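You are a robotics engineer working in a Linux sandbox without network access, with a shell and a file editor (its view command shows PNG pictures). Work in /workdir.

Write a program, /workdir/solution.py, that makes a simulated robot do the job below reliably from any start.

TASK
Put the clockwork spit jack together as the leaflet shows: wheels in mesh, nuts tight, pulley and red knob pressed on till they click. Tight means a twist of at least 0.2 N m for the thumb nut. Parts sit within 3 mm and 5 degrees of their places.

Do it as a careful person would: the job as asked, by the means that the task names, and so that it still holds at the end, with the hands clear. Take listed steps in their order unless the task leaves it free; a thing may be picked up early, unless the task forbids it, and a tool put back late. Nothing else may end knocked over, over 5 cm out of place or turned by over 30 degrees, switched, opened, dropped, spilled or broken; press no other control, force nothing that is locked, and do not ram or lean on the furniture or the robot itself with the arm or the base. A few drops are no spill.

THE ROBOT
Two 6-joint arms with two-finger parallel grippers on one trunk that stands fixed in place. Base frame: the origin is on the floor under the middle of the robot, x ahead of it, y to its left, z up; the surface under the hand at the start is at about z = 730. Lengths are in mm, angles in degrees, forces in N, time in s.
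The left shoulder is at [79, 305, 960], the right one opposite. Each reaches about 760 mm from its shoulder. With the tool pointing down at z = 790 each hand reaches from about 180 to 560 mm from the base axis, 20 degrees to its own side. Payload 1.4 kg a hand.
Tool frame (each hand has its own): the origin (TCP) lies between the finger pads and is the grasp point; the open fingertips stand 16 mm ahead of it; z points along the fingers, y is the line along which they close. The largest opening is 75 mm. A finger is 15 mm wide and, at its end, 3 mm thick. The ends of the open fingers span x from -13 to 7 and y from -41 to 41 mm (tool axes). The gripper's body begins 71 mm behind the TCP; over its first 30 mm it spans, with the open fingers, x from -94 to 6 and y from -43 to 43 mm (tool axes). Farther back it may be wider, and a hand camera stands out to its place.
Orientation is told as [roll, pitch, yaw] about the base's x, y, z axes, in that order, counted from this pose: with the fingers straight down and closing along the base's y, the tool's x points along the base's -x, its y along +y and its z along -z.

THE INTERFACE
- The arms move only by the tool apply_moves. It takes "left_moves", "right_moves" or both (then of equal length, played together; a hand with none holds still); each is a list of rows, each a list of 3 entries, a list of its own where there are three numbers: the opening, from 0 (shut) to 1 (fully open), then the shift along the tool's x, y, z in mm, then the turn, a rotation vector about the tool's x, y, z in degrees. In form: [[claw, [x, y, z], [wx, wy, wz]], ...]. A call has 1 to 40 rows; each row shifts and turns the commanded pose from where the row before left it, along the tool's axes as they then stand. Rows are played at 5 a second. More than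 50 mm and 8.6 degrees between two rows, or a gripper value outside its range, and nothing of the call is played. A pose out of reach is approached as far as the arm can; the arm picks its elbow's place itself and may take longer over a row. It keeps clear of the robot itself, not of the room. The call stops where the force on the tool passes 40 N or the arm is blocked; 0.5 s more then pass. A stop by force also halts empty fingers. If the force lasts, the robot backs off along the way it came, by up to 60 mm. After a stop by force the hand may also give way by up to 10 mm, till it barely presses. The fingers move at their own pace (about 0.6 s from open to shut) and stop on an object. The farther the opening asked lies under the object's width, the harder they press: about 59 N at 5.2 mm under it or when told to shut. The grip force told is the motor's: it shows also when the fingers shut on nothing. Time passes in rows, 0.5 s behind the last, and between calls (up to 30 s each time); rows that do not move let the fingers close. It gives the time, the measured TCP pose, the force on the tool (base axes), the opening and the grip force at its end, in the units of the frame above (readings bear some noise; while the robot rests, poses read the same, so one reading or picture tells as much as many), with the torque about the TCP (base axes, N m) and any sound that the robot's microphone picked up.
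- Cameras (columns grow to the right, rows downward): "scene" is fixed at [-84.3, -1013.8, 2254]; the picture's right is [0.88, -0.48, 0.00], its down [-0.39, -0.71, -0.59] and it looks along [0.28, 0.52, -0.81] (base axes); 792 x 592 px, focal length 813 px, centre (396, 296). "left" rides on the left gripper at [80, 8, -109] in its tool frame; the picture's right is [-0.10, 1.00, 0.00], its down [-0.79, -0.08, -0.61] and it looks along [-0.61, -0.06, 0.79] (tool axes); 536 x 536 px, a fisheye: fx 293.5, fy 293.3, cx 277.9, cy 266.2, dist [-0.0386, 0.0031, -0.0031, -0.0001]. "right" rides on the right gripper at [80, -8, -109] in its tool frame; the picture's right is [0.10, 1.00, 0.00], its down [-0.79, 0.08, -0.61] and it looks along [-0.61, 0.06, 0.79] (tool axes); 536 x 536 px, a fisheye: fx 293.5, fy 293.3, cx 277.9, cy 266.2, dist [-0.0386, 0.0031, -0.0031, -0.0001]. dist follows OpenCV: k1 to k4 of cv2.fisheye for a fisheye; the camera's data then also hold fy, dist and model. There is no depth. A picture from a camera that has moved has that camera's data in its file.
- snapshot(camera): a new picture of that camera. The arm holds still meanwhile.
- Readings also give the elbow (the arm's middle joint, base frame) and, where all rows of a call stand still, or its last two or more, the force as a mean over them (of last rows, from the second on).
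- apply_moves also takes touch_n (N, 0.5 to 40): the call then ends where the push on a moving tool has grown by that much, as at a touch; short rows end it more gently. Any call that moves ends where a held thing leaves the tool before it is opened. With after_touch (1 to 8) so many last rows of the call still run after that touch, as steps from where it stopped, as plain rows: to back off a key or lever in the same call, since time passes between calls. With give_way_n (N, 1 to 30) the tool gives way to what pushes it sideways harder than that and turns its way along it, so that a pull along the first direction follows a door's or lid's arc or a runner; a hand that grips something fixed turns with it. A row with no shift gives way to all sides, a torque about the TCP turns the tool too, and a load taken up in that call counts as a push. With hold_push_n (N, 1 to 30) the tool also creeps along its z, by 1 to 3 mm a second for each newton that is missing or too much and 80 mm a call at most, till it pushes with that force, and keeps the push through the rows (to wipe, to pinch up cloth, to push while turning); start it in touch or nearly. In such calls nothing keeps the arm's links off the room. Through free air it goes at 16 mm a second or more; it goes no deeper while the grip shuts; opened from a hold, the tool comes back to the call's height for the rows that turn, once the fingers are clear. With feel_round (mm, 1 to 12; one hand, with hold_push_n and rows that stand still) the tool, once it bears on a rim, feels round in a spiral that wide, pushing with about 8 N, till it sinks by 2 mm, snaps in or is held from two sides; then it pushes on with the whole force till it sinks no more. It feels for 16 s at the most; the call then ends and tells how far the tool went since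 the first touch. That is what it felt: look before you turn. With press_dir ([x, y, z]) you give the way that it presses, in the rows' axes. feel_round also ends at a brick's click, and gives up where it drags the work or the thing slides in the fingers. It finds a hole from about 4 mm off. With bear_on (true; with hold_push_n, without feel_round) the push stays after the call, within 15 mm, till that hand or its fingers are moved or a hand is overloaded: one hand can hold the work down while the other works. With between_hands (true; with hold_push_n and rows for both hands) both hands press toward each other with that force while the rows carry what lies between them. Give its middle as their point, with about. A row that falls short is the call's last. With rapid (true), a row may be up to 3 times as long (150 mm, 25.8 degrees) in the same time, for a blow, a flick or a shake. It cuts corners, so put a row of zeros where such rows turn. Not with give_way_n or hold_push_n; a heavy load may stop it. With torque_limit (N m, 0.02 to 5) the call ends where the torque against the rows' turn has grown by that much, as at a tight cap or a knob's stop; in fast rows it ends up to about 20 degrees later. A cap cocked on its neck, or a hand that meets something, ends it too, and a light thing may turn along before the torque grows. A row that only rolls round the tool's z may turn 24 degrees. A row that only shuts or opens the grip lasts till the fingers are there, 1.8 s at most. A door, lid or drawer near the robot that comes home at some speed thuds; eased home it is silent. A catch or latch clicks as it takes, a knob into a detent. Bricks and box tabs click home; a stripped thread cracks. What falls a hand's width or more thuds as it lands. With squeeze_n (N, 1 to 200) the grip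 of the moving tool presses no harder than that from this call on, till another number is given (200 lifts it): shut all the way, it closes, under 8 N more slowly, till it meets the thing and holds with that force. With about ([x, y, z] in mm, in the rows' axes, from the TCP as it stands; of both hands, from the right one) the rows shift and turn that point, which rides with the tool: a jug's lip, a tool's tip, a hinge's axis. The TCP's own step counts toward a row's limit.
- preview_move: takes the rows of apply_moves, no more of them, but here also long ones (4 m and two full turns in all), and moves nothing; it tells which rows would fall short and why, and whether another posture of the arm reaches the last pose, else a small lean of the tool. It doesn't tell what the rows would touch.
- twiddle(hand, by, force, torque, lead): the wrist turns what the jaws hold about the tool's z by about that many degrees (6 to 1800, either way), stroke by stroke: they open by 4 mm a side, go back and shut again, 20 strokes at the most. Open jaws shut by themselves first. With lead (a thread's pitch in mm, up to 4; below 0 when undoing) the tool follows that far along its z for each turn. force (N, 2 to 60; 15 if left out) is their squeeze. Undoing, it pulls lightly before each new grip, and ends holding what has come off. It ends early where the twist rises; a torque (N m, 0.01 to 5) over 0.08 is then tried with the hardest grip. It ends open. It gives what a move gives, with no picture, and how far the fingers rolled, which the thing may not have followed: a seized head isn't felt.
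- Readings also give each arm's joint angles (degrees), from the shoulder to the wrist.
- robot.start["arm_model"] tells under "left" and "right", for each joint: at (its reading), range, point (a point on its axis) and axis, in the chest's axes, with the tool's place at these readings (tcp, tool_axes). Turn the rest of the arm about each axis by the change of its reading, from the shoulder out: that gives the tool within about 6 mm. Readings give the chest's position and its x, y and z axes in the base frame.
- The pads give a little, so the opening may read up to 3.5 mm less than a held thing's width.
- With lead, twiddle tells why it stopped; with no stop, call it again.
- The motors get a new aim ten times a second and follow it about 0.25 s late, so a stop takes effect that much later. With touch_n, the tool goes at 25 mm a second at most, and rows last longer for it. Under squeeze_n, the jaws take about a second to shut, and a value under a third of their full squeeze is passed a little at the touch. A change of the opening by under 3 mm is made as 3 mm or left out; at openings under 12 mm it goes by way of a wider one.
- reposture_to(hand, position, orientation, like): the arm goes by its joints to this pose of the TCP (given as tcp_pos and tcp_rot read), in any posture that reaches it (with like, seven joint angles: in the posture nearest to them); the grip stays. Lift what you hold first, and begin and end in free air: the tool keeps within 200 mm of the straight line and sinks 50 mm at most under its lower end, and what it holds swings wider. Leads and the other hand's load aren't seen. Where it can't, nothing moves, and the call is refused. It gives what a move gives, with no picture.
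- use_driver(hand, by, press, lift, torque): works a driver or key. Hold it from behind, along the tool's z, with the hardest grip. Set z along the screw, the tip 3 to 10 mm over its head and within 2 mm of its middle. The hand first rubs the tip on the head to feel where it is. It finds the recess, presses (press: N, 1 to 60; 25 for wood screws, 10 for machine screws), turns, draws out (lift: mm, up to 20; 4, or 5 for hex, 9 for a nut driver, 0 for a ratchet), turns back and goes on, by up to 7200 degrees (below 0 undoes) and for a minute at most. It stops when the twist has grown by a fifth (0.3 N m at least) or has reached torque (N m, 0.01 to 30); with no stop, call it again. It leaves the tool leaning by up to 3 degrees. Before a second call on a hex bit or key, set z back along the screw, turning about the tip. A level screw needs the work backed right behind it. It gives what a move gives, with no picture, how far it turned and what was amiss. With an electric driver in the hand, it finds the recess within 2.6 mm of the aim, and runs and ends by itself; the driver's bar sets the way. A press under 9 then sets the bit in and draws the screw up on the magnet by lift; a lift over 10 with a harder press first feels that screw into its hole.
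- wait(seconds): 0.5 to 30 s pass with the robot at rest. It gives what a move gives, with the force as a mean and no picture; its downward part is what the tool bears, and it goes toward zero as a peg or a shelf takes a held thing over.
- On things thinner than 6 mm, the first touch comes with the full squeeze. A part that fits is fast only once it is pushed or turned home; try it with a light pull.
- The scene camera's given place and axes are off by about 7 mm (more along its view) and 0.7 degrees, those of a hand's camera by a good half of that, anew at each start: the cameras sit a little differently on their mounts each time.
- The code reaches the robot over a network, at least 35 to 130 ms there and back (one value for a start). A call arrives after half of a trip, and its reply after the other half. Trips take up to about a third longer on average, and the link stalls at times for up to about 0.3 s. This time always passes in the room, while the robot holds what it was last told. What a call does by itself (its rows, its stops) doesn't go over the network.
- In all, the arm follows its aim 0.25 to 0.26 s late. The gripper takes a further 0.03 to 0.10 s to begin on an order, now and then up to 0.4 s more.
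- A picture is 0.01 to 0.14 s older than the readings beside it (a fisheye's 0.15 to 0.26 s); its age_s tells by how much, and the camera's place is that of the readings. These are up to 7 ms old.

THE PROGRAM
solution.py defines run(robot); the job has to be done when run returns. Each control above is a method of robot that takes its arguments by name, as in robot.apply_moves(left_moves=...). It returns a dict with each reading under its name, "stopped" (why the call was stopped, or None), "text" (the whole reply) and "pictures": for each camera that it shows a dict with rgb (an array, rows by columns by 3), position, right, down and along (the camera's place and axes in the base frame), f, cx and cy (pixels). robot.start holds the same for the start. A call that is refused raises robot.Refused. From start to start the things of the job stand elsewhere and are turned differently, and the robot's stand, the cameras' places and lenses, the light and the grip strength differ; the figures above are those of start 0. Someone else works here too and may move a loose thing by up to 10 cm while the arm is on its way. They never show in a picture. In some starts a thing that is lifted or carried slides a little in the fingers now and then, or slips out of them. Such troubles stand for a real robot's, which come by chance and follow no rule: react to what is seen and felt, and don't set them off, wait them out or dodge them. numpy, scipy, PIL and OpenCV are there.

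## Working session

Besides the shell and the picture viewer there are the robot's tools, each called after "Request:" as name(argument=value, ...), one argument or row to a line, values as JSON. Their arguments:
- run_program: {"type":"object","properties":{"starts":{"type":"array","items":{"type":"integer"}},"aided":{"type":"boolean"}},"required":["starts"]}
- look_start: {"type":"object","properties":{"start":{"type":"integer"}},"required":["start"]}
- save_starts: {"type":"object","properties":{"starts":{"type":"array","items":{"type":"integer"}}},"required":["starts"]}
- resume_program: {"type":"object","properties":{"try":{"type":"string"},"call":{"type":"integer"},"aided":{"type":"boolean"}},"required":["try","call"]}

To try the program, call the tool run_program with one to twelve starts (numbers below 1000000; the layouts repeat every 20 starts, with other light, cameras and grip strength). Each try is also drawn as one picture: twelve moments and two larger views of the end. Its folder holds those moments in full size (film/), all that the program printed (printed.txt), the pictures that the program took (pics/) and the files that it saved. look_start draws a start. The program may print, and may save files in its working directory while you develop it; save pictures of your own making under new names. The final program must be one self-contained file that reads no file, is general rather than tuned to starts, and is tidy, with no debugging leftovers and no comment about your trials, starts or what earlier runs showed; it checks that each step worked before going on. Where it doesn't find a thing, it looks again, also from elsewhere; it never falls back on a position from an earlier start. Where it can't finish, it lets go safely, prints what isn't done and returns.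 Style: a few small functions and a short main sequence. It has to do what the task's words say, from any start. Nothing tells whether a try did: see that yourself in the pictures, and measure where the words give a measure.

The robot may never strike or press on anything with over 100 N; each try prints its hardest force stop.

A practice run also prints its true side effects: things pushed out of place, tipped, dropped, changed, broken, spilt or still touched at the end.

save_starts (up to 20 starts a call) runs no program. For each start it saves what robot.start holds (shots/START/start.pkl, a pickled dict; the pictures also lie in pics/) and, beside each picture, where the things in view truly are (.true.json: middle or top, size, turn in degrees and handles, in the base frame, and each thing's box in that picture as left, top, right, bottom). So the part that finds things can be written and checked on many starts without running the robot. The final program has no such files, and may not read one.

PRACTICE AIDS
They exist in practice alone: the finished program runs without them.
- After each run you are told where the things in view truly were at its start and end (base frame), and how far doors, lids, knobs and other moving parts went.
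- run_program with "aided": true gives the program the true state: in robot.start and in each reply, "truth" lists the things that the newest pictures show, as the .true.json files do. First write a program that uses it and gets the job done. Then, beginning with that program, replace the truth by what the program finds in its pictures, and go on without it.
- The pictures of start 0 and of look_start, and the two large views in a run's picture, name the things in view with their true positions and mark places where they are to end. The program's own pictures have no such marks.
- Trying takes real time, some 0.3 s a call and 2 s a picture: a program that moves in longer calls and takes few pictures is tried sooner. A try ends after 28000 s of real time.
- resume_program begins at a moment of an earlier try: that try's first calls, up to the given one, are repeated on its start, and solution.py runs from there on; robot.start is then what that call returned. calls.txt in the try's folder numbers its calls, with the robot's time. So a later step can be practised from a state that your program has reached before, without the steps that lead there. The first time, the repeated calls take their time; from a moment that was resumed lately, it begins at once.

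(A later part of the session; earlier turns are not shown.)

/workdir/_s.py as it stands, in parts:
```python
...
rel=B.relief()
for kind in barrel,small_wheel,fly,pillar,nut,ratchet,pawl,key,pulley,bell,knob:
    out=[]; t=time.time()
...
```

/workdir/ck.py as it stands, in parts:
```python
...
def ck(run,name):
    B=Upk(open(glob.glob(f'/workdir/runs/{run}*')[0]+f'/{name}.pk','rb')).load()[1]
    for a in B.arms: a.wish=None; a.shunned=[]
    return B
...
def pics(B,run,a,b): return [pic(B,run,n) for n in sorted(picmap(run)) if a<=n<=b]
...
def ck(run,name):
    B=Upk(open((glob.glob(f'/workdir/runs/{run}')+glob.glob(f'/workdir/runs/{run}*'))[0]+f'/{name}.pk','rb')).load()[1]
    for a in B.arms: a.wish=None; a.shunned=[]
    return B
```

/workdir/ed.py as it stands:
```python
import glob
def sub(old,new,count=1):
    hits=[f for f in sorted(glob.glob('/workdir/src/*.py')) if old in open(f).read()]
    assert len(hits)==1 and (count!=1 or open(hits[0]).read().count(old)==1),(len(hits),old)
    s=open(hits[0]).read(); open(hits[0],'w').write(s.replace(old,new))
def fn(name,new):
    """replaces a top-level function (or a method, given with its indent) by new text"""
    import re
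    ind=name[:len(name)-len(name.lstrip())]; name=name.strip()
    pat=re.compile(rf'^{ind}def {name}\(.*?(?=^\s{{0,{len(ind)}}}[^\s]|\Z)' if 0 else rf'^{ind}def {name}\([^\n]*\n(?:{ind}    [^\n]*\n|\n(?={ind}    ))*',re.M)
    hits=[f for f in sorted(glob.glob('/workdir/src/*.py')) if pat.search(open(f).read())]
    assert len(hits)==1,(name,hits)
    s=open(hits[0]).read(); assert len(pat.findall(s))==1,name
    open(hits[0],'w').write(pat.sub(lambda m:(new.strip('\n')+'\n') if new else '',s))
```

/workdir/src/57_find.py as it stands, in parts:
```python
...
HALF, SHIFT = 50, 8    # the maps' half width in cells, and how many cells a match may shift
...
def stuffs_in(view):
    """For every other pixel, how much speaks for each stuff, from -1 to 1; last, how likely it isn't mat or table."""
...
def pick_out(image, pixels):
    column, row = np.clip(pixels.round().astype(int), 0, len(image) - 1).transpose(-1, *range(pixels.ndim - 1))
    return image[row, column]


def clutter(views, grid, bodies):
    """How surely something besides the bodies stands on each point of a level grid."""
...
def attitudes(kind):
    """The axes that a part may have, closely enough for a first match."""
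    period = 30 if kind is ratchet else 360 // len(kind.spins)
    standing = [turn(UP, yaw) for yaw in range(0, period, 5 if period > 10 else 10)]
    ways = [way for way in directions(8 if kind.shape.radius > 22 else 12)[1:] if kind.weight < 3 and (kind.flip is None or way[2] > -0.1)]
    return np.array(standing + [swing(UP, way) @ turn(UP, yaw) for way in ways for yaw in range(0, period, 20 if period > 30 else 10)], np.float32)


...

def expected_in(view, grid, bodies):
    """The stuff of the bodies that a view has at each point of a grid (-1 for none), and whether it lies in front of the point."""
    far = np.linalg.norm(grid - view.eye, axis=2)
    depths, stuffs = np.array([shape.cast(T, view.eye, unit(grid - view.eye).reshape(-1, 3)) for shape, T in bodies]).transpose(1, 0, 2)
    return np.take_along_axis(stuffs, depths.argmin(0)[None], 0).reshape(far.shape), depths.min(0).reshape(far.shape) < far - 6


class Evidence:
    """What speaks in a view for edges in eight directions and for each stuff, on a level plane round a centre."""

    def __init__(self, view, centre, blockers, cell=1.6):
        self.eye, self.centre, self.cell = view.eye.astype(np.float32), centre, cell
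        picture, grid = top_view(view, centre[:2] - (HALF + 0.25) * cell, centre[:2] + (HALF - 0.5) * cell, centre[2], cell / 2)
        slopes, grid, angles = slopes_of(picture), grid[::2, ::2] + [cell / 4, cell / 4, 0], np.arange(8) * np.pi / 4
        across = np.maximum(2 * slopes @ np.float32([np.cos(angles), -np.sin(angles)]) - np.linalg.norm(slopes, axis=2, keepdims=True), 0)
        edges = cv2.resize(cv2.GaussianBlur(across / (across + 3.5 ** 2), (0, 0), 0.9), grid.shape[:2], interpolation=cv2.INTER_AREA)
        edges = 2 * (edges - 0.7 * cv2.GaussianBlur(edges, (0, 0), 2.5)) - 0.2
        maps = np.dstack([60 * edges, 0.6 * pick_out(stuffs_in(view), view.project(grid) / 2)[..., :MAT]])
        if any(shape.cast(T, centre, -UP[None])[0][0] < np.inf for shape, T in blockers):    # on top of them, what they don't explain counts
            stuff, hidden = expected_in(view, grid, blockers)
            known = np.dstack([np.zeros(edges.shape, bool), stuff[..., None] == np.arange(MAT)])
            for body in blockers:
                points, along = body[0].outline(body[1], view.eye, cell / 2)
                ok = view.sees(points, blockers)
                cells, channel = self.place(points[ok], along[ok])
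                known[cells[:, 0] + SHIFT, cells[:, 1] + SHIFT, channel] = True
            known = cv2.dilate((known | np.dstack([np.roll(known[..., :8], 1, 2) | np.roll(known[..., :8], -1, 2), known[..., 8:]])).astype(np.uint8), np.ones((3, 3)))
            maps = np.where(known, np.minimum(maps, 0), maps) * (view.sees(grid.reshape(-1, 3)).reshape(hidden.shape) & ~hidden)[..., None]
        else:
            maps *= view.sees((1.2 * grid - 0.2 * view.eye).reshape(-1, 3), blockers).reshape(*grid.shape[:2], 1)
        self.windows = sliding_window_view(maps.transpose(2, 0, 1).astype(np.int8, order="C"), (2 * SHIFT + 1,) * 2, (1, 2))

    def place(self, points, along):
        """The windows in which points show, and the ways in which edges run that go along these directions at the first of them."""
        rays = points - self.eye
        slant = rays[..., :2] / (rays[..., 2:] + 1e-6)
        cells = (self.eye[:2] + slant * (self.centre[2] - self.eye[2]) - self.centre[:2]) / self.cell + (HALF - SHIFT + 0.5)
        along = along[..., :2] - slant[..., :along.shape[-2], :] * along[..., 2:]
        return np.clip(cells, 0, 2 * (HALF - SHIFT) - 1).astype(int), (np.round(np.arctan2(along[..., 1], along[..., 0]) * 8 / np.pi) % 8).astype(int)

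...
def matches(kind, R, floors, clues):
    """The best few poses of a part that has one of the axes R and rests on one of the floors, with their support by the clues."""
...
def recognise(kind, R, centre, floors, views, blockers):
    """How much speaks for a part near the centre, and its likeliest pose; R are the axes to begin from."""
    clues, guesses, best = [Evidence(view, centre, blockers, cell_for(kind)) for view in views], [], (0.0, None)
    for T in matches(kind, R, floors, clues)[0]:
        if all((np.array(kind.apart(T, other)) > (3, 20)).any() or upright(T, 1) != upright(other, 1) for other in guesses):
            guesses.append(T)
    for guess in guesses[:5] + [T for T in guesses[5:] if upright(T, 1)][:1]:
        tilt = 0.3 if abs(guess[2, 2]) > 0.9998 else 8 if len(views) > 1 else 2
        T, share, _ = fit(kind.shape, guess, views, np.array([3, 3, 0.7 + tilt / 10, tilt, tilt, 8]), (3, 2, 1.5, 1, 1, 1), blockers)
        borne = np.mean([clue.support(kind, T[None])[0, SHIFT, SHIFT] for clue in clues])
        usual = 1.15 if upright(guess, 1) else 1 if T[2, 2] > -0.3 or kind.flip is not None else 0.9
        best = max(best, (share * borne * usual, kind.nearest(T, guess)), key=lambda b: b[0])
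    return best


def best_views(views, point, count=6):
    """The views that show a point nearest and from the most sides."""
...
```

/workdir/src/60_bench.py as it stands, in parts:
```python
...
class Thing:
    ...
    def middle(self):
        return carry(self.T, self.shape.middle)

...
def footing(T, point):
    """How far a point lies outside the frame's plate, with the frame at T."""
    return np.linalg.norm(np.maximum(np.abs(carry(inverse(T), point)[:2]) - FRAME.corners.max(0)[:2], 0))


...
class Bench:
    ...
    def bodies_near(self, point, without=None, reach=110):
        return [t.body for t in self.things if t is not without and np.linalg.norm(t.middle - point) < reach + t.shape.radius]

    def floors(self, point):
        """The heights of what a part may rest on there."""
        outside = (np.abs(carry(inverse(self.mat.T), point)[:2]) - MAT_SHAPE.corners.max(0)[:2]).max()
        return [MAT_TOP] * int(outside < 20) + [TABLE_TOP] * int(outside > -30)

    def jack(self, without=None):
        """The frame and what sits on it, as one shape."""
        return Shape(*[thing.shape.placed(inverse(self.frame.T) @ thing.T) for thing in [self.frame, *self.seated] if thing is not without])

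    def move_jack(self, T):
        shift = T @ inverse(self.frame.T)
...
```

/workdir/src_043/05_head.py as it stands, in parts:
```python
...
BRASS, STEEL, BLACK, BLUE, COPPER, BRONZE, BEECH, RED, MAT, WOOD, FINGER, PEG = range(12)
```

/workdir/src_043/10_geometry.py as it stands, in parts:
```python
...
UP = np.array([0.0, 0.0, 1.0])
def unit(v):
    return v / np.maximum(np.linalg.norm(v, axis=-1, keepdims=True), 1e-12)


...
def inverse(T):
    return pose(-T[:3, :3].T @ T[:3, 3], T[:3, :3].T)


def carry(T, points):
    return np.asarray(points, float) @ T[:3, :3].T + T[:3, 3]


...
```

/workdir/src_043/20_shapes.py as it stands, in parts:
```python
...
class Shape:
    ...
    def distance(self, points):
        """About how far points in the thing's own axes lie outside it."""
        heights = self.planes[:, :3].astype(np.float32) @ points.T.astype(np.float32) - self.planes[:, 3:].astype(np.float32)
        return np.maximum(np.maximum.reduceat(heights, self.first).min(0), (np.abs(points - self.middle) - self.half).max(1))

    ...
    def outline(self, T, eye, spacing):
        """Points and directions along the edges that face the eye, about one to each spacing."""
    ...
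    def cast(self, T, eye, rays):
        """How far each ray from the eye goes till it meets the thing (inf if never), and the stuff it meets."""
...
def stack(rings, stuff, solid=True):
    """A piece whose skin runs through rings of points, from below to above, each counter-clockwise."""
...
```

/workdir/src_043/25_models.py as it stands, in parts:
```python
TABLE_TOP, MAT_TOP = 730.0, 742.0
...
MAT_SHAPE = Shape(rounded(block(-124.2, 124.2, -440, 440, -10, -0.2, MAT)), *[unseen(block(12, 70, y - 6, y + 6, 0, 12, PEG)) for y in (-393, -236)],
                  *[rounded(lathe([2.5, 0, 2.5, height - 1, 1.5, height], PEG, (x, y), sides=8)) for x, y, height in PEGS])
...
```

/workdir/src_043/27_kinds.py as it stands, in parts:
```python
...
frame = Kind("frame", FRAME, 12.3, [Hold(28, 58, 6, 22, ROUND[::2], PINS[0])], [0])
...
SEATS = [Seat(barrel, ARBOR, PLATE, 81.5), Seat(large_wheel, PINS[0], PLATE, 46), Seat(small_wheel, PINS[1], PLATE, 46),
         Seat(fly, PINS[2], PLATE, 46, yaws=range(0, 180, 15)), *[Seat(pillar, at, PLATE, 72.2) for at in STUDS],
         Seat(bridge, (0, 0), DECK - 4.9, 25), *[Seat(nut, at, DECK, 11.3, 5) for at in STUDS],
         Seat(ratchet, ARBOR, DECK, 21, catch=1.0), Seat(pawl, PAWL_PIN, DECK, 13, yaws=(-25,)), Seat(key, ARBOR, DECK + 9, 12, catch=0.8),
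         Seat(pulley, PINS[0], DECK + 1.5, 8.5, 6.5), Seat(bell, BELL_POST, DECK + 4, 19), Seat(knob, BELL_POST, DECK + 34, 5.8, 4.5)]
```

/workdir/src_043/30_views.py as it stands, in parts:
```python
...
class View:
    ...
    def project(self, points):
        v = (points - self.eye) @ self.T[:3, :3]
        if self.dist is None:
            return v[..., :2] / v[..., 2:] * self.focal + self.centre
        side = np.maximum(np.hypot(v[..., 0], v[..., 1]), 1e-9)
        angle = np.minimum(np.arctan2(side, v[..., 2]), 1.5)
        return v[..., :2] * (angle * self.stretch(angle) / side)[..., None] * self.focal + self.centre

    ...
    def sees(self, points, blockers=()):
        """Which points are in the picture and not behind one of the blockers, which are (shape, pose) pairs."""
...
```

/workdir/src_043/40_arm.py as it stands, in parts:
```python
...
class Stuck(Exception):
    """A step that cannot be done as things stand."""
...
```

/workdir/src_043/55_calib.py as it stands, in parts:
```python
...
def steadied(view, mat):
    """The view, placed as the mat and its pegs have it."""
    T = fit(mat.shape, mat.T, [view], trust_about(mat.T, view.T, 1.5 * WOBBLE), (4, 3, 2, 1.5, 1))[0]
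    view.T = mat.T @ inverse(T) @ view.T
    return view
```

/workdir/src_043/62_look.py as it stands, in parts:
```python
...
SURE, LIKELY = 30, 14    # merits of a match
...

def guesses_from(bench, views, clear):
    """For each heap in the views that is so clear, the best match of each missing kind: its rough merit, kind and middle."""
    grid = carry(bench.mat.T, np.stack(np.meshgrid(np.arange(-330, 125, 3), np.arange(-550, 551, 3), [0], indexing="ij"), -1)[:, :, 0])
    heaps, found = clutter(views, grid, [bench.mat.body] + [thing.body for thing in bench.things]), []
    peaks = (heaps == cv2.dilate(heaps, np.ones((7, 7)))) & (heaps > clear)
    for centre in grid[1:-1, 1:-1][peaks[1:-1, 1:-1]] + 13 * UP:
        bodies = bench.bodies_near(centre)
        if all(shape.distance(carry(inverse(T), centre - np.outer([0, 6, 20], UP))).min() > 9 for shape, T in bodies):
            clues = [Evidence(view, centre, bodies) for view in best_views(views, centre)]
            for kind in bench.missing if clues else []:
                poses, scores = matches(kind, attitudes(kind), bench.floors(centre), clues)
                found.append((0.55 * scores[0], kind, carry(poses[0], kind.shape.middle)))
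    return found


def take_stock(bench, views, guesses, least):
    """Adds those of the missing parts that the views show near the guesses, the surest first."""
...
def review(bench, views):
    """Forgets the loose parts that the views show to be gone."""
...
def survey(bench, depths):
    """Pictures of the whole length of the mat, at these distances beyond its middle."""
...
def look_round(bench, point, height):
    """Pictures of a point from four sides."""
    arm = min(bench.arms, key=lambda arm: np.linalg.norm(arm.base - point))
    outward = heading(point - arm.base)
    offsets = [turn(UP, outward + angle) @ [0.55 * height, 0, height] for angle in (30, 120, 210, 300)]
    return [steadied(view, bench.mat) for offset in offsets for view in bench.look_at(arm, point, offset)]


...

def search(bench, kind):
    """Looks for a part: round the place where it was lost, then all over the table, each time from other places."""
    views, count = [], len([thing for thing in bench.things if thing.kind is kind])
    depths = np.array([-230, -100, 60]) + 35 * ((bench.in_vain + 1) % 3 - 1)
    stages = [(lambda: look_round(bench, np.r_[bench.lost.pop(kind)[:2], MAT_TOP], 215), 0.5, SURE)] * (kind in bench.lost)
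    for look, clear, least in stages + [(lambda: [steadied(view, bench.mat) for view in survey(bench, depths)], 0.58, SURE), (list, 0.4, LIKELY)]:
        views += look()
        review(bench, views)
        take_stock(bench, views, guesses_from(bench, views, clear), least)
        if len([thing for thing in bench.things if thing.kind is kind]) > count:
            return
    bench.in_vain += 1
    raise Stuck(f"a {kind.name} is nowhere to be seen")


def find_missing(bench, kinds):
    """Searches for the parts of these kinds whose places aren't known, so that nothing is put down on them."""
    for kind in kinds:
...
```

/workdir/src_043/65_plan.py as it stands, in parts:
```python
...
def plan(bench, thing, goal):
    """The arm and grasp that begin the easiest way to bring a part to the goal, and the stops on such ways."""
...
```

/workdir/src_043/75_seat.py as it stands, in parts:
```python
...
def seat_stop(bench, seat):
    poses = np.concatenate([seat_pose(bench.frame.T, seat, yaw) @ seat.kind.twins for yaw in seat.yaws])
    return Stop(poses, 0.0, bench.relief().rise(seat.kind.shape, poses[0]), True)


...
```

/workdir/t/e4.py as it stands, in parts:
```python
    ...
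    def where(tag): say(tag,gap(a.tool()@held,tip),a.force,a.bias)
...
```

```bash
cd /workdir && export OMP_NUM_THREADS=1 OPENBLAS_NUM_THREADS=1; sed -i 's/for kind in barrel,small_wheel,fly,pillar,nut/for kind in fly,pillar,nut/' _s.py; (timeout 500 python3 -X faulthandler -c "
import faulthandler; faulthandler.dump_traceback_later(100)
exec(open('_s.py').read())" > _o.txt 2>&1 &) ; sleep 130; grep -v "##" _o.txt; free -m
```

```text
Timeout (0:01:40)!
Thread 0x00007fc5f6b0e780 (most recent call first):
  File "/workdir/src/10_geometry.py", line 12 in turn
  File "/workdir/src/27_kinds.py", line 27 in nearest
  File "/workdir/src/27_kinds.py", line 34 in apart
  File "/workdir/src/57_find.py", line 160 in <genexpr>
  File "/workdir/src/57_find.py", line 160 in recognise
  File "/workdir/src/62_look.py", line 51 in examine
  File "<string>", line 26 in <module>
  File "<string>", line 3 in <module>
               total        used        free      shared  buff/cache   available
Mem:            3984         525        3392          13         326        3459
Swap:              0           0           0
```

View /workdir/v/m.png

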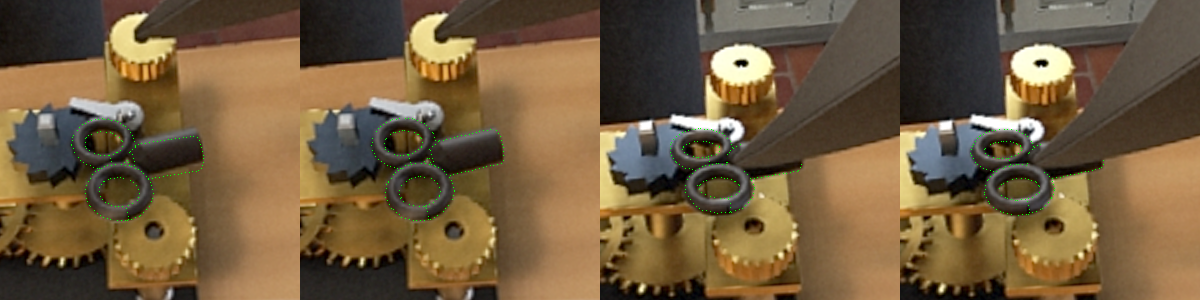

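```bash
cd /workdir && pkill -f faulthandler; python3 - <<'E'
from ed import *
sub("for T in matches(kind, R, floors, clues)[0]:","for T in matches(kind, R, floors, clues)[0][:150]:")
E
export OMP_NUM_THREADS=1 OPENBLAS_NUM_THREADS=1; timeout 560 python3 -u _s.py > _o.txt 2>&1; grep -v "##" _o.txt
```

```text
4 4 [308.2  -0.2 731.7]
[328.9  86.4 825.6]
[804] 47.38150820364323 (array([328.8,  82.6, 817.9]), np.float64(80.466050638197)) 2.0946226119995117
[804, 809, 814, 819] 57.085922237776636 (array([328.4,  82.7, 819.1]), np.float64(86.29773422763174)) 1.955467939376831
[804] 43.979641424500095 (array([327.6,  82.3, 818.3]), np.float64(82.3881432318589)) 1.4289374351501465
[804, 809, 814, 819] 62.67898478311537 (array([328.3,  82.5, 819.2]), np.float64(86.67949999368052)) 1.9220452308654785
fly 33 [(32, 48, 24, 0), (24, 96, 24, 0), (15, 72, 24, 0), (15, 72, -24, 0), (14, 96, 0, 0)]
pillar 14 [(23, 48, 24, 0), (16, -96, 24, 0), (12, 48, 48, 3), (12, 72, 24, 0), (9, 0, -48, 1)]
thumb nut 14 [(4, -48, 24, 0), (1, -96, 0, 0), (1, -24, 24, 1), (1, 24, -24, 0), (1, 96, 0, 0)]
ratchet 16 [(9, -48, -48, 1), (7, -96, 0, 0), (5, -96, 24, 0), (5, -96, -24, 0), (3, -48, 48, 0)]
pawl 35 [(24, 48, 48, 5), (17, 96, 24, 0), (17, -72, 48, 2), (16, 72, -48, 10), (14, 24, -48, 6)]
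key 34 [(101, -72, 0, 65), (55, -72, 24, 58), (21, -96, 24, 57), (17, -96, 0, 53), (11, -24, -24, 0)]
pulley 13 [(43, 96, 24, 2), (15, 96, 48, 17), (9, 96, 0, 0), (8, 72, 24, 0), (8, -96, 24, 0)]
bell 14 [(22, 48, 24, 0), (19, 96, 24, 0), (18, 0, -48, 6), (18, 72, 24, 0), (17, -24, 24, 1)]
red knob 13 [(7, 72, -24, 0), (5, 48, -24, 0), (4, -96, -48, 1), (4, -96, 0, 0), (2, 72, 0, 0)]
```

```bash
cd /workdir && cat > _e.py <<'E'
from ed import *
fn('    floors','''
    def floors(self, point):
        """The heights of what a part may rest on there."""
        if footing(self.frame.T, point) == 0:
            relief, around = self.relief(), point + list(product(range(-12, 13, 4), range(-12, 13, 4), [0]))
            tops, counts = np.unique(np.round(relief.tops[0][relief.cells(around)] / 5) * 5, return_counts=True)
            return list(tops[np.argsort(-counts)[:4]])
        outside = (np.abs(carry(inverse(self.mat.T), point)[:2]) - MAT_SHAPE.corners.max(0)[:2]).max()
        return [MAT_TOP] * int(outside < 20) + [TABLE_TOP] * int(outside > -30)
''')
fn('guesses_from','''
def best_guess(bench, kind, centre, clues):
    """The rough merit of a part's best match near a centre, its kind and its middle."""
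    poses, scores = matches(kind, attitudes(kind), bench.floors(centre), clues)
    return 0.55 * scores[0], kind, carry(poses[0], kind.shape.middle)


def guesses_from(bench, views, clear):
    """For each heap in the views that is so clear, a guess of each missing kind."""
    grid = carry(bench.mat.T, np.stack(np.meshgrid(np.arange(-330, 125, 3), np.arange(-550, 551, 3), [0], indexing="ij"), -1)[:, :, 0])
    heaps, found = clutter(views, grid, [bench.mat.body] + [thing.body for thing in bench.things]), []
    peaks = (heaps == cv2.dilate(heaps, np.ones((7, 7)))) & (heaps > clear)
    for centre in grid[1:-1, 1:-1][peaks[1:-1, 1:-1]] + 13 * UP:
        bodies = bench.bodies_near(centre)
        if all(shape.distance(carry(inverse(T), centre - np.outer([0, 6, 20], UP))).min() > 9 for shape, T in bodies):
            clues = [Evidence(view, centre, bodies) for view in best_views(views, centre)]
            found += [best_guess(bench, kind, centre, clues) for kind in bench.missing if clues]
    return found


def guesses_on_jack(bench, views, kind):
    """Guesses of a part that may have fallen on the jack."""
    for centre in carry(bench.frame.T, list(product(range(-96, 97, 24), range(-48, 49, 24), [0]))):
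        centre[2] = max(bench.floors(centre)) + 8
        if clues := [Evidence(view, centre, bench.bodies_near(centre)) for view in best_views(views, centre, 4)]:
            yield best_guess(bench, kind, centre, clues)
''')
fn('search','''
def search(bench, kind):
    """Looks for a part: round the place where it was lost, all over the table, each time from other places, and on the jack."""
    views, count = [], len([thing for thing in bench.things if thing.kind is kind])
    depths = np.array([-230, -100, 60]) + 35 * ((bench.in_vain + 1) % 3 - 1)
    stages = [(lambda: look_round(bench, np.r_[bench.lost.pop(kind)[:2], MAT_TOP], 215), 0.5, SURE),
              (lambda: [steadied(view, bench.mat) for view in survey(bench, depths)], 0.58, SURE),
              (lambda: look_round(bench, bench.frame.middle, 190), None, SURE), (list, 0.4, LIKELY)]
    for look, clear, least in stages[kind not in bench.lost:]:
        views += look()
        review(bench, views)
        take_stock(bench, views, guesses_from(bench, views, clear) if clear else guesses_on_jack(bench, views, kind), least)
        if len([thing for thing in bench.things if thing.kind is kind]) > count:
            return
    bench.in_vain += 1
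    raise Stuck(f"a {kind.name} is nowhere to be seen")
''')
sub('''            stuff, hidden = expected_in(view, grid, blockers)
            known = np.dstack([np.zeros(edges.shape, bool), stuff[..., None] == np.arange(MAT)])
            for body in blockers:
                points, along = body[0].outline(body[1], view.eye, cell / 2)
                ok = view.sees(points, blockers)
                cells, channel = self.place(points[ok], along[ok])
                known[cells[:, 0] + SHIFT, cells[:, 1] + SHIFT, channel] = True
            known = cv2.dilate((known | np.dstack([np.roll(known[..., :8], 1, 2) | np.roll(known[..., :8], -1, 2), known[..., 8:]])).astype(np.uint8), np.ones((3, 3)))
            maps = np.where(known, np.minimum(maps, 0), maps) * (view.sees(grid.reshape(-1, 3)).reshape(hidden.shape) & ~hidden)[..., None]
        else:
            maps *= view.sees((1.2 * grid - 0.2 * view.eye).reshape(-1, 3), blockers).reshape(*grid.shape[:2], 1)
''','''            maps, depth = np.where(self.explained(view, grid, blockers), np.minimum(maps, 0), maps), 0.97
        maps *= view.sees((view.eye + depth * (grid - view.eye)).reshape(-1, 3), blockers).reshape(*grid.shape[:2], 1)
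''')
sub('''        maps = np.dstack([60 * edges, 0.6 * pick_out(stuffs_in(view), view.project(grid) / 2)[..., :MAT]])
''','''        maps, depth = np.dstack([60 * edges, 0.6 * pick_out(stuffs_in(view), view.project(grid) / 2)[..., :MAT]]), 1.2
''')
sub('''    def place(self, points, along):
''','''    def explained(self, view, grid, bodies):
        """Which edges and stuffs the bodies themselves put on the maps."""
        depths, stuffs = np.array([shape.cast(T, view.eye, unit(grid - view.eye).reshape(-1, 3)) for shape, T in bodies]).transpose(1, 0, 2)
        stuff = np.take_along_axis(stuffs, depths.argmin(0)[None], 0).reshape(*grid.shape[:2], 1)
        known = np.dstack([np.zeros((*grid.shape[:2], 8)), stuff == np.arange(MAT)])
        for shape, T in bodies:
            points, along = shape.outline(T, view.eye, self.cell / 2)
            cells, ways = (column[view.sees(points, bodies)] for column in self.place(points, along))
            known[cells[:, :1] + SHIFT, cells[:, 1:] + SHIFT, (ways[:, None] + [-1, 0, 1]) % 8] = 1
        return cv2.dilate(known, np.ones((3, 3))) > 0

    def place(self, points, along):
''')
fn('expected_in','')
E
python3 _e.py; python3 - <<'E'
s=open('/workdir/src/57_find.py').read(); s=s.replace('\n\n\n\n\nclass Evidence','\n\n\nclass Evidence'); open('/workdir/src/57_find.py','w').write(s)
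E
sed -n 72,125p src/57_find.py; cat > _s.py <<'E'
from ck import *
import time
np.set_printoptions(precision=1,suppress=True,linewidth=220)
run='043_start31'; B=ck(run,'s13'); B.things=[t for t in B.things if t.kind is not key]
V2=[steadied(v,B.mat) for v in pics(B,run,989,1000)]
t=time.time(); take_stock(B,V2,guesses_on_jack(B,V2,key),SURE); print(time.time()-t)
th=B.things[-1]; print(th.kind.name, th.middle)
print(plan(B,th,seat_stop(B,SEATS[13]))[:2])
E
export OMP_NUM_THREADS=1 OPENBLAS_NUM_THREADS=1; timeout 560 python3 -u _s.py
```

```text
def looks(kind):
    """From each of the SIGHTS: points on the part's edges and their directions, points on its faces and their stuffs, and what each counts."""
    shape, found = kind.shape, []
    for way in SIGHTS:
        eye, step = shape.middle + 300 * way, shape.radius / 12
        points, along = shape.outline(np.eye(4), eye, step)
        shown = shape.cast(np.eye(4), eye, unit(points - eye))[0] > np.linalg.norm(points - eye, axis=1) - 0.8
        rays = unit(shape.middle + (np.indices((25, 25, 1)).T.reshape(-1, 3) - [12, 12, 0]) @ swing(UP, way).T * step - eye)
        depth, stuff = shape.cast(np.eye(4), eye, rays)
        edge, face = (np.flatnonzero(ok)[np.linspace(0, ok.sum() - 1, count).astype(int)] for ok, count in ((shown, 56), (stuff >= 0, 28)))
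        found.append((np.vstack([points[edge], eye + rays[face] * depth[face, None]]), along[edge], stuff[face],
                      [shown.sum() * step / 56, (stuff >= 0).sum() * step ** 2 / 28 / FACE_AREA]))
    return [np.array(column, np.float32) for column in zip(*found)]


class Evidence:
    """What speaks in a view for edges in eight directions and for each stuff, on a level plane round a centre."""

    def __init__(self, view, centre, blockers, cell=1.6):
        self.eye, self.centre, self.cell = view.eye.astype(np.float32), centre, cell
        picture, grid = top_view(view, centre[:2] - (HALF + 0.25) * cell, centre[:2] + (HALF - 0.5) * cell, centre[2], cell / 2)
        slopes, grid, angles = slopes_of(picture), grid[::2, ::2] + [cell / 4, cell / 4, 0], np.arange(8) * np.pi / 4
        across = np.maximum(2 * slopes @ np.float32([np.cos(angles), -np.sin(angles)]) - np.linalg.norm(slopes, axis=2, keepdims=True), 0)
        edges = cv2.resize(cv2.GaussianBlur(across / (across + 3.5 ** 2), (0, 0), 0.9), grid.shape[:2], interpolation=cv2.INTER_AREA)
        edges = 2 * (edges - 0.7 * cv2.GaussianBlur(edges, (0, 0), 2.5)) - 0.2
        maps, depth = np.dstack([60 * edges, 0.6 * pick_out(stuffs_in(view), view.project(grid) / 2)[..., :MAT]]), 1.2
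        if any(shape.cast(T, centre, -UP[None])[0][0] < np.inf for shape, T in blockers):    # on top of them, what they don't explain counts
            maps, depth = np.where(self.explained(view, grid, blockers), np.minimum(maps, 0), maps), 0.97
        maps *= view.sees((view.eye + depth * (grid - view.eye)).reshape(-1, 3), blockers).reshape(*grid.shape[:2], 1)
        self.windows = sliding_window_view(maps.transpose(2, 0, 1).astype(np.int8, order="C"), (2 * SHIFT + 1,) * 2, (1, 2))

    def explained(self, view, grid, bodies):
        """Which edges and stuffs the bodies themselves put on the maps."""
        depths, stuffs = np.array([shape.cast(T, view.eye, unit(grid - view.eye).reshape(-1, 3)) for shape, T in bodies]).transpose(1, 0, 2)
        stuff = np.take_along_axis(stuffs, depths.argmin(0)[None], 0).reshape(*grid.shape[:2], 1)
        known = np.dstack([np.zeros((*grid.shape[:2], 8)), stuff == np.arange(MAT)])
        for shape, T in bodies:
            points, along = shape.outline(T, view.eye, self.cell / 2)
            cells, ways = (column[view.sees(points, bodies)] for column in self.place(points, along))
            known[cells[:, :1] + SHIFT, cells[:, 1:] + SHIFT, (ways[:, None] + [-1, 0, 1]) % 8] = 1
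        return cv2.dilate(known, np.ones((3, 3))) > 0

    def place(self, points, along):
        """The windows in which points show, and the ways in which edges run that go along these directions at the first of them."""
        rays = points - self.eye
        slant = rays[..., :2] / (rays[..., 2:] + 1e-6)
        cells = (self.eye[:2] + slant * (self.centre[2] - self.eye[2]) - self.centre[:2]) / self.cell + (HALF - SHIFT + 0.5)
        along = along[..., :2] - slant[..., :along.shape[-2], :] * along[..., 2:]
        return np.clip(cells, 0, 2 * (HALF - SHIFT) - 1).astype(int), (np.round(np.arctan2(along[..., 1], along[..., 0]) * 8 / np.pi) % 8).astype(int)

    def support(self, kind, poses):
        """For each pose and each level shift of it, how many millimetres of edge, or their worth in faces, bear it out."""
        poses = poses.astype(np.float32)
        sights = (np.einsum("nji,nj->ni", poses[:, :3, :3], self.eye - poses[:, :3, 3]) - kind.shape.middle) @ SIGHTS.T
## found key 56 [328.5  82.7 818.7] 84
55.38491225242615
key [328.5  82.7 818.7]
## plan key 84 cost 7.3 18.4 85
(<dev.Arm object at 0x7feb7f09e850>, Grasp(T=array([[  0. ,   1. ,   0. ,  -0. ],
       [  0.6,  -0. ,   0.8, -11.6],
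       [  0.8,   0. ,  -0.6,  17.1],
       [  0. ,   0. ,   0. ,   1. ]]), width=12.4, flaw=np.float64(3.0204545454545455)))
```

```bash
cd /workdir && cat build.py && python3 build.py t/common.py && wc -l solution.py src/* && cat t/common.py && cat tr.sh l.sh
```

```text
#!/usr/bin/env python3
"""build.py [test.py ...] : concatenates src (and tests) into solution.py; with no test, the debug lines are stripped"""
import glob,sys,re
parts=[open(f).read().strip('\n') for f in sorted(glob.glob('/workdir/src/*.py'))]
if len(sys.argv)==1: parts=['\n'.join(l for l in p.split('\n') if not re.match(r'\s*(say|snap)\(',l)) for p in parts]
parts+=[open(f).read() for f in sys.argv[1:]]
text='\n\n\n'.join(parts)+'\n'; compile(text,'solution.py','exec')
open('/workdir/solution.py','w').write(text)
  2147 solution.py
    12 src/05_head.py
    99 src/10_geometry.py
   122 src/20_shapes.py
    68 src/25_models.py
    77 src/27_kinds.py
   108 src/30_views.py
   222 src/40_arm.py
    27 src/50_fit.py
    98 src/55_calib.py
   174 src/57_find.py
   215 src/60_bench.py
   246 src/62_look.py
   108 src/65_plan.py
   153 src/70_handle.py
   220 src/75_seat.py
    77 src/80_main.py
    14 src/90_run.py
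  4187 total
import pickle,time,sys,io,glob,traceback,os,resource
np.set_printoptions(precision=1,suppress=True,linewidth=220,legacy='1.25')
cv2.setNumThreads(1)
G=globals()
class Rec:
    def __init__(s,robot,n=0): s.r=robot; s.start=robot.start; s.Refused=robot.Refused; s.n=n; s.f=open('log.txt','w',buffering=1); s.truth=robot.start.get('truth') or []; G['LOG']=s; s.clock=0
    def say(s,*a): print(f'[{s.n}]',*a,file=s.f)
    def __getattr__(s,name):
        def call(**k):
            try: r=getattr(s.r,name)(**k)
            except s.Refused as e: s.say('!! REFUSED',name,str(e)[:200]); raise
            s.n+=name!='preview_move'
            if r.get('truth'): s.truth=r['truth']
            if name!='snapshot':
                side=k.get('hand') or ('left' if 'left_moves' in k else 'right'); o={a:b for a,b in k.items() if 'moves' not in a} if name!='reposture_to' else 'anchor'; s.clock=r.get('clock')
                extra=[l for l in r['text'].split('\n') if l and 'joints allow' not in l and 'stops so far' not in l and not l.startswith(('left_','right_','clock','chest','truth'))]
                s.say(side[0],len(k.get(side+'_moves',[])),o or '',r.get(side+'_tcp_pos'),'F',r.get(side+'_wrist_force'),'M',r.get(side+'_torque'),'w',r.get(side+'_gripper_width'),r.get(side+'_gripper_force'),'!! '*bool(extra)+' | '.join(extra)[:300])
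            return r
        return call
def say(*a): LOG.say('##',*a)
class Pk(pickle.Pickler):
    def persistent_id(s,o):
        if isinstance(o,(Rec,)): return 'LOG'
        if isinstance(o,Seat): return ('seat',SEATS.index(o))
        if isinstance(o,(type,Shape,Kind)):
            for k,v in G.items():
                if v is o: return k
class Upk(pickle.Unpickler):
    def persistent_load(s,k): return SEATS[k[1]] if isinstance(k,tuple) else G[k]
def keep(name,o):
    o.known=(None,None)
    for a in o.arms: a.picture=dict(a.picture,rgb=np.zeros((536,536,0),np.uint8))
    Pk(open(f'{name}.pk','wb')).dump((LOG.n,o)); say('=====',name,'clock',LOG.clock,'cpu',round(time.process_time()),'MB',resource.getrusage(0).ru_maxrss//1024,time.strftime('%H:%M'))
def back(robot,path):
    Rec(robot); LOG.n,o=Upk(open(path,'rb')).load()
    o.in_vain=0
    for a in o.arms: a.wish=None; a.shunned=[]
    for t in o.things: t.clicked=getattr(t,"clicked",False)
    return o
def snap(v,c,half,things,name):
    c=np.array(c,float); z=unit(c-v.eye); x=unit(np.cross(z,UP)) if abs(z[2])<0.97 else unit(np.cross(v.T[:3,1],z)); y=np.cross(z,x); scale=150/half
    a,b=np.meshgrid((np.arange(300)-150)/scale,(np.arange(300)-150)/scale); im=cv2.remap(v.rgb,v.project(c+a[...,None]*x+b[...,None]*y).astype(np.float32),None,cv2.INTER_CUBIC)
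    im=(255*(im/255)**.65).astype(np.uint8); L=np.linalg.norm(c-v.eye)
    for k,(s,T) in enumerate(things):
        for p in v.trace(s,T,[t for j,t in enumerate(things) if j!=k],2.5)[0]-v.eye:
            u=int(round(p@x/(p@z)*L*scale+150)); w=int(round(p@y/(p@z)*L*scale+150))
            if 0<=u<299 and 0<=w<299: im[w:w+1+(half<60),u:u+1+(half<60)]=[(0,255,0),(255,0,255),(0,255,255),(255,0,0)][k%4]
    cv2.putText(im,f'{LOG.n} {name}',(2,14),0,.5,(255,255,0),1); cv2.imwrite(f'x{LOG.n:04d}_{name.split()[0]}.jpg',im[...,::-1])
    with open('views.pk','ab') as f: pickle.dump((LOG.n,name,v.arm.side,v.q,v.width,v.T,[T for s,T in things],LOG.truth),f)
_persist=persist
def persist(bench,step,*a):
    keep('s%d'%SEATS.index(a[0]) if a else step.__name__,bench); return _persist(bench,step,*a)
_run=run
def run(robot):
    try: _run(Rec(robot))
    except Exception: say('CRASH',traceback.format_exc()); raise
    say('===== finished',LOG.clock,round(time.process_time()),time.strftime('%H:%M'))
def resume(robot,path,last=17):
    B=back(robot,path); name=os.path.basename(path)[:-3]; first=int(name[1:]) if name[0]=='s' else 0
    try:
        if name=='bring_frame': persist(B,bring_frame)
        for seat in SEATS[first:last]: persist(B,fill,seat)
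        keep('s%d'%last,B)
    except Exception: say('CRASH',traceback.format_exc()); raise
    for a in B.arms: B.park(a)
_follow=Arm.follow
def follow_logged(s,path,claw=None,free=False,**o):
    q0,j0,lead0,bias0,aim0=s.q.copy(),s.joints.copy(),s.lead.copy(),s.bias.copy(),s.aim.copy()
    r=_follow(s,path,claw,free,**o)
    with open('arm.pk','ab') as f: pickle.dump((LOG.n,s.side,free,bool(r),q0,j0,lead0,bias0,aim0,np.array(path[-8:]),len(path),s.aim,s.lead,s.q,s.joints,s.thing and s.thing.kind.name,s.force,s.torque),f)
    return r
Arm.follow=follow_logged
#!/bin/bash
# tr.sh run : checkpoints and troubles, repeats folded
for d in /workdir/runs/$1*; do echo "--- ${d##*/}"; grep -E "TROUBLE|CRASH|SLID|!!|=====" $d/log.txt | grep -v "torque" | grep -v "!! [^|]*stops so far[^|]*$" | sed -E 's/## in hand.*SLID/SLID/; s/ [lr] [0-9]+ .*!! / /; s/## TROUBLE //; s/heard: //' | cut -c1-70 | awk '/=====/{printf "%s%s ", $4,$1; last=""; next}{n=$1; $1=""; if($0!=last) printf "<%s%s> ", n,$0; else printf "+"; last=$0}'; echo; done
L() { awk -F"[][]" -v a=$2 -v b=$3 '$2>=a && $2<=b' /workdir/runs/$1/log.txt | sed -E "s/!! stops so far: [0-9]+(, the hardest at [0-9]+ N)? *$//; s/array//g" | cut -c1-${4:-170}; }
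```

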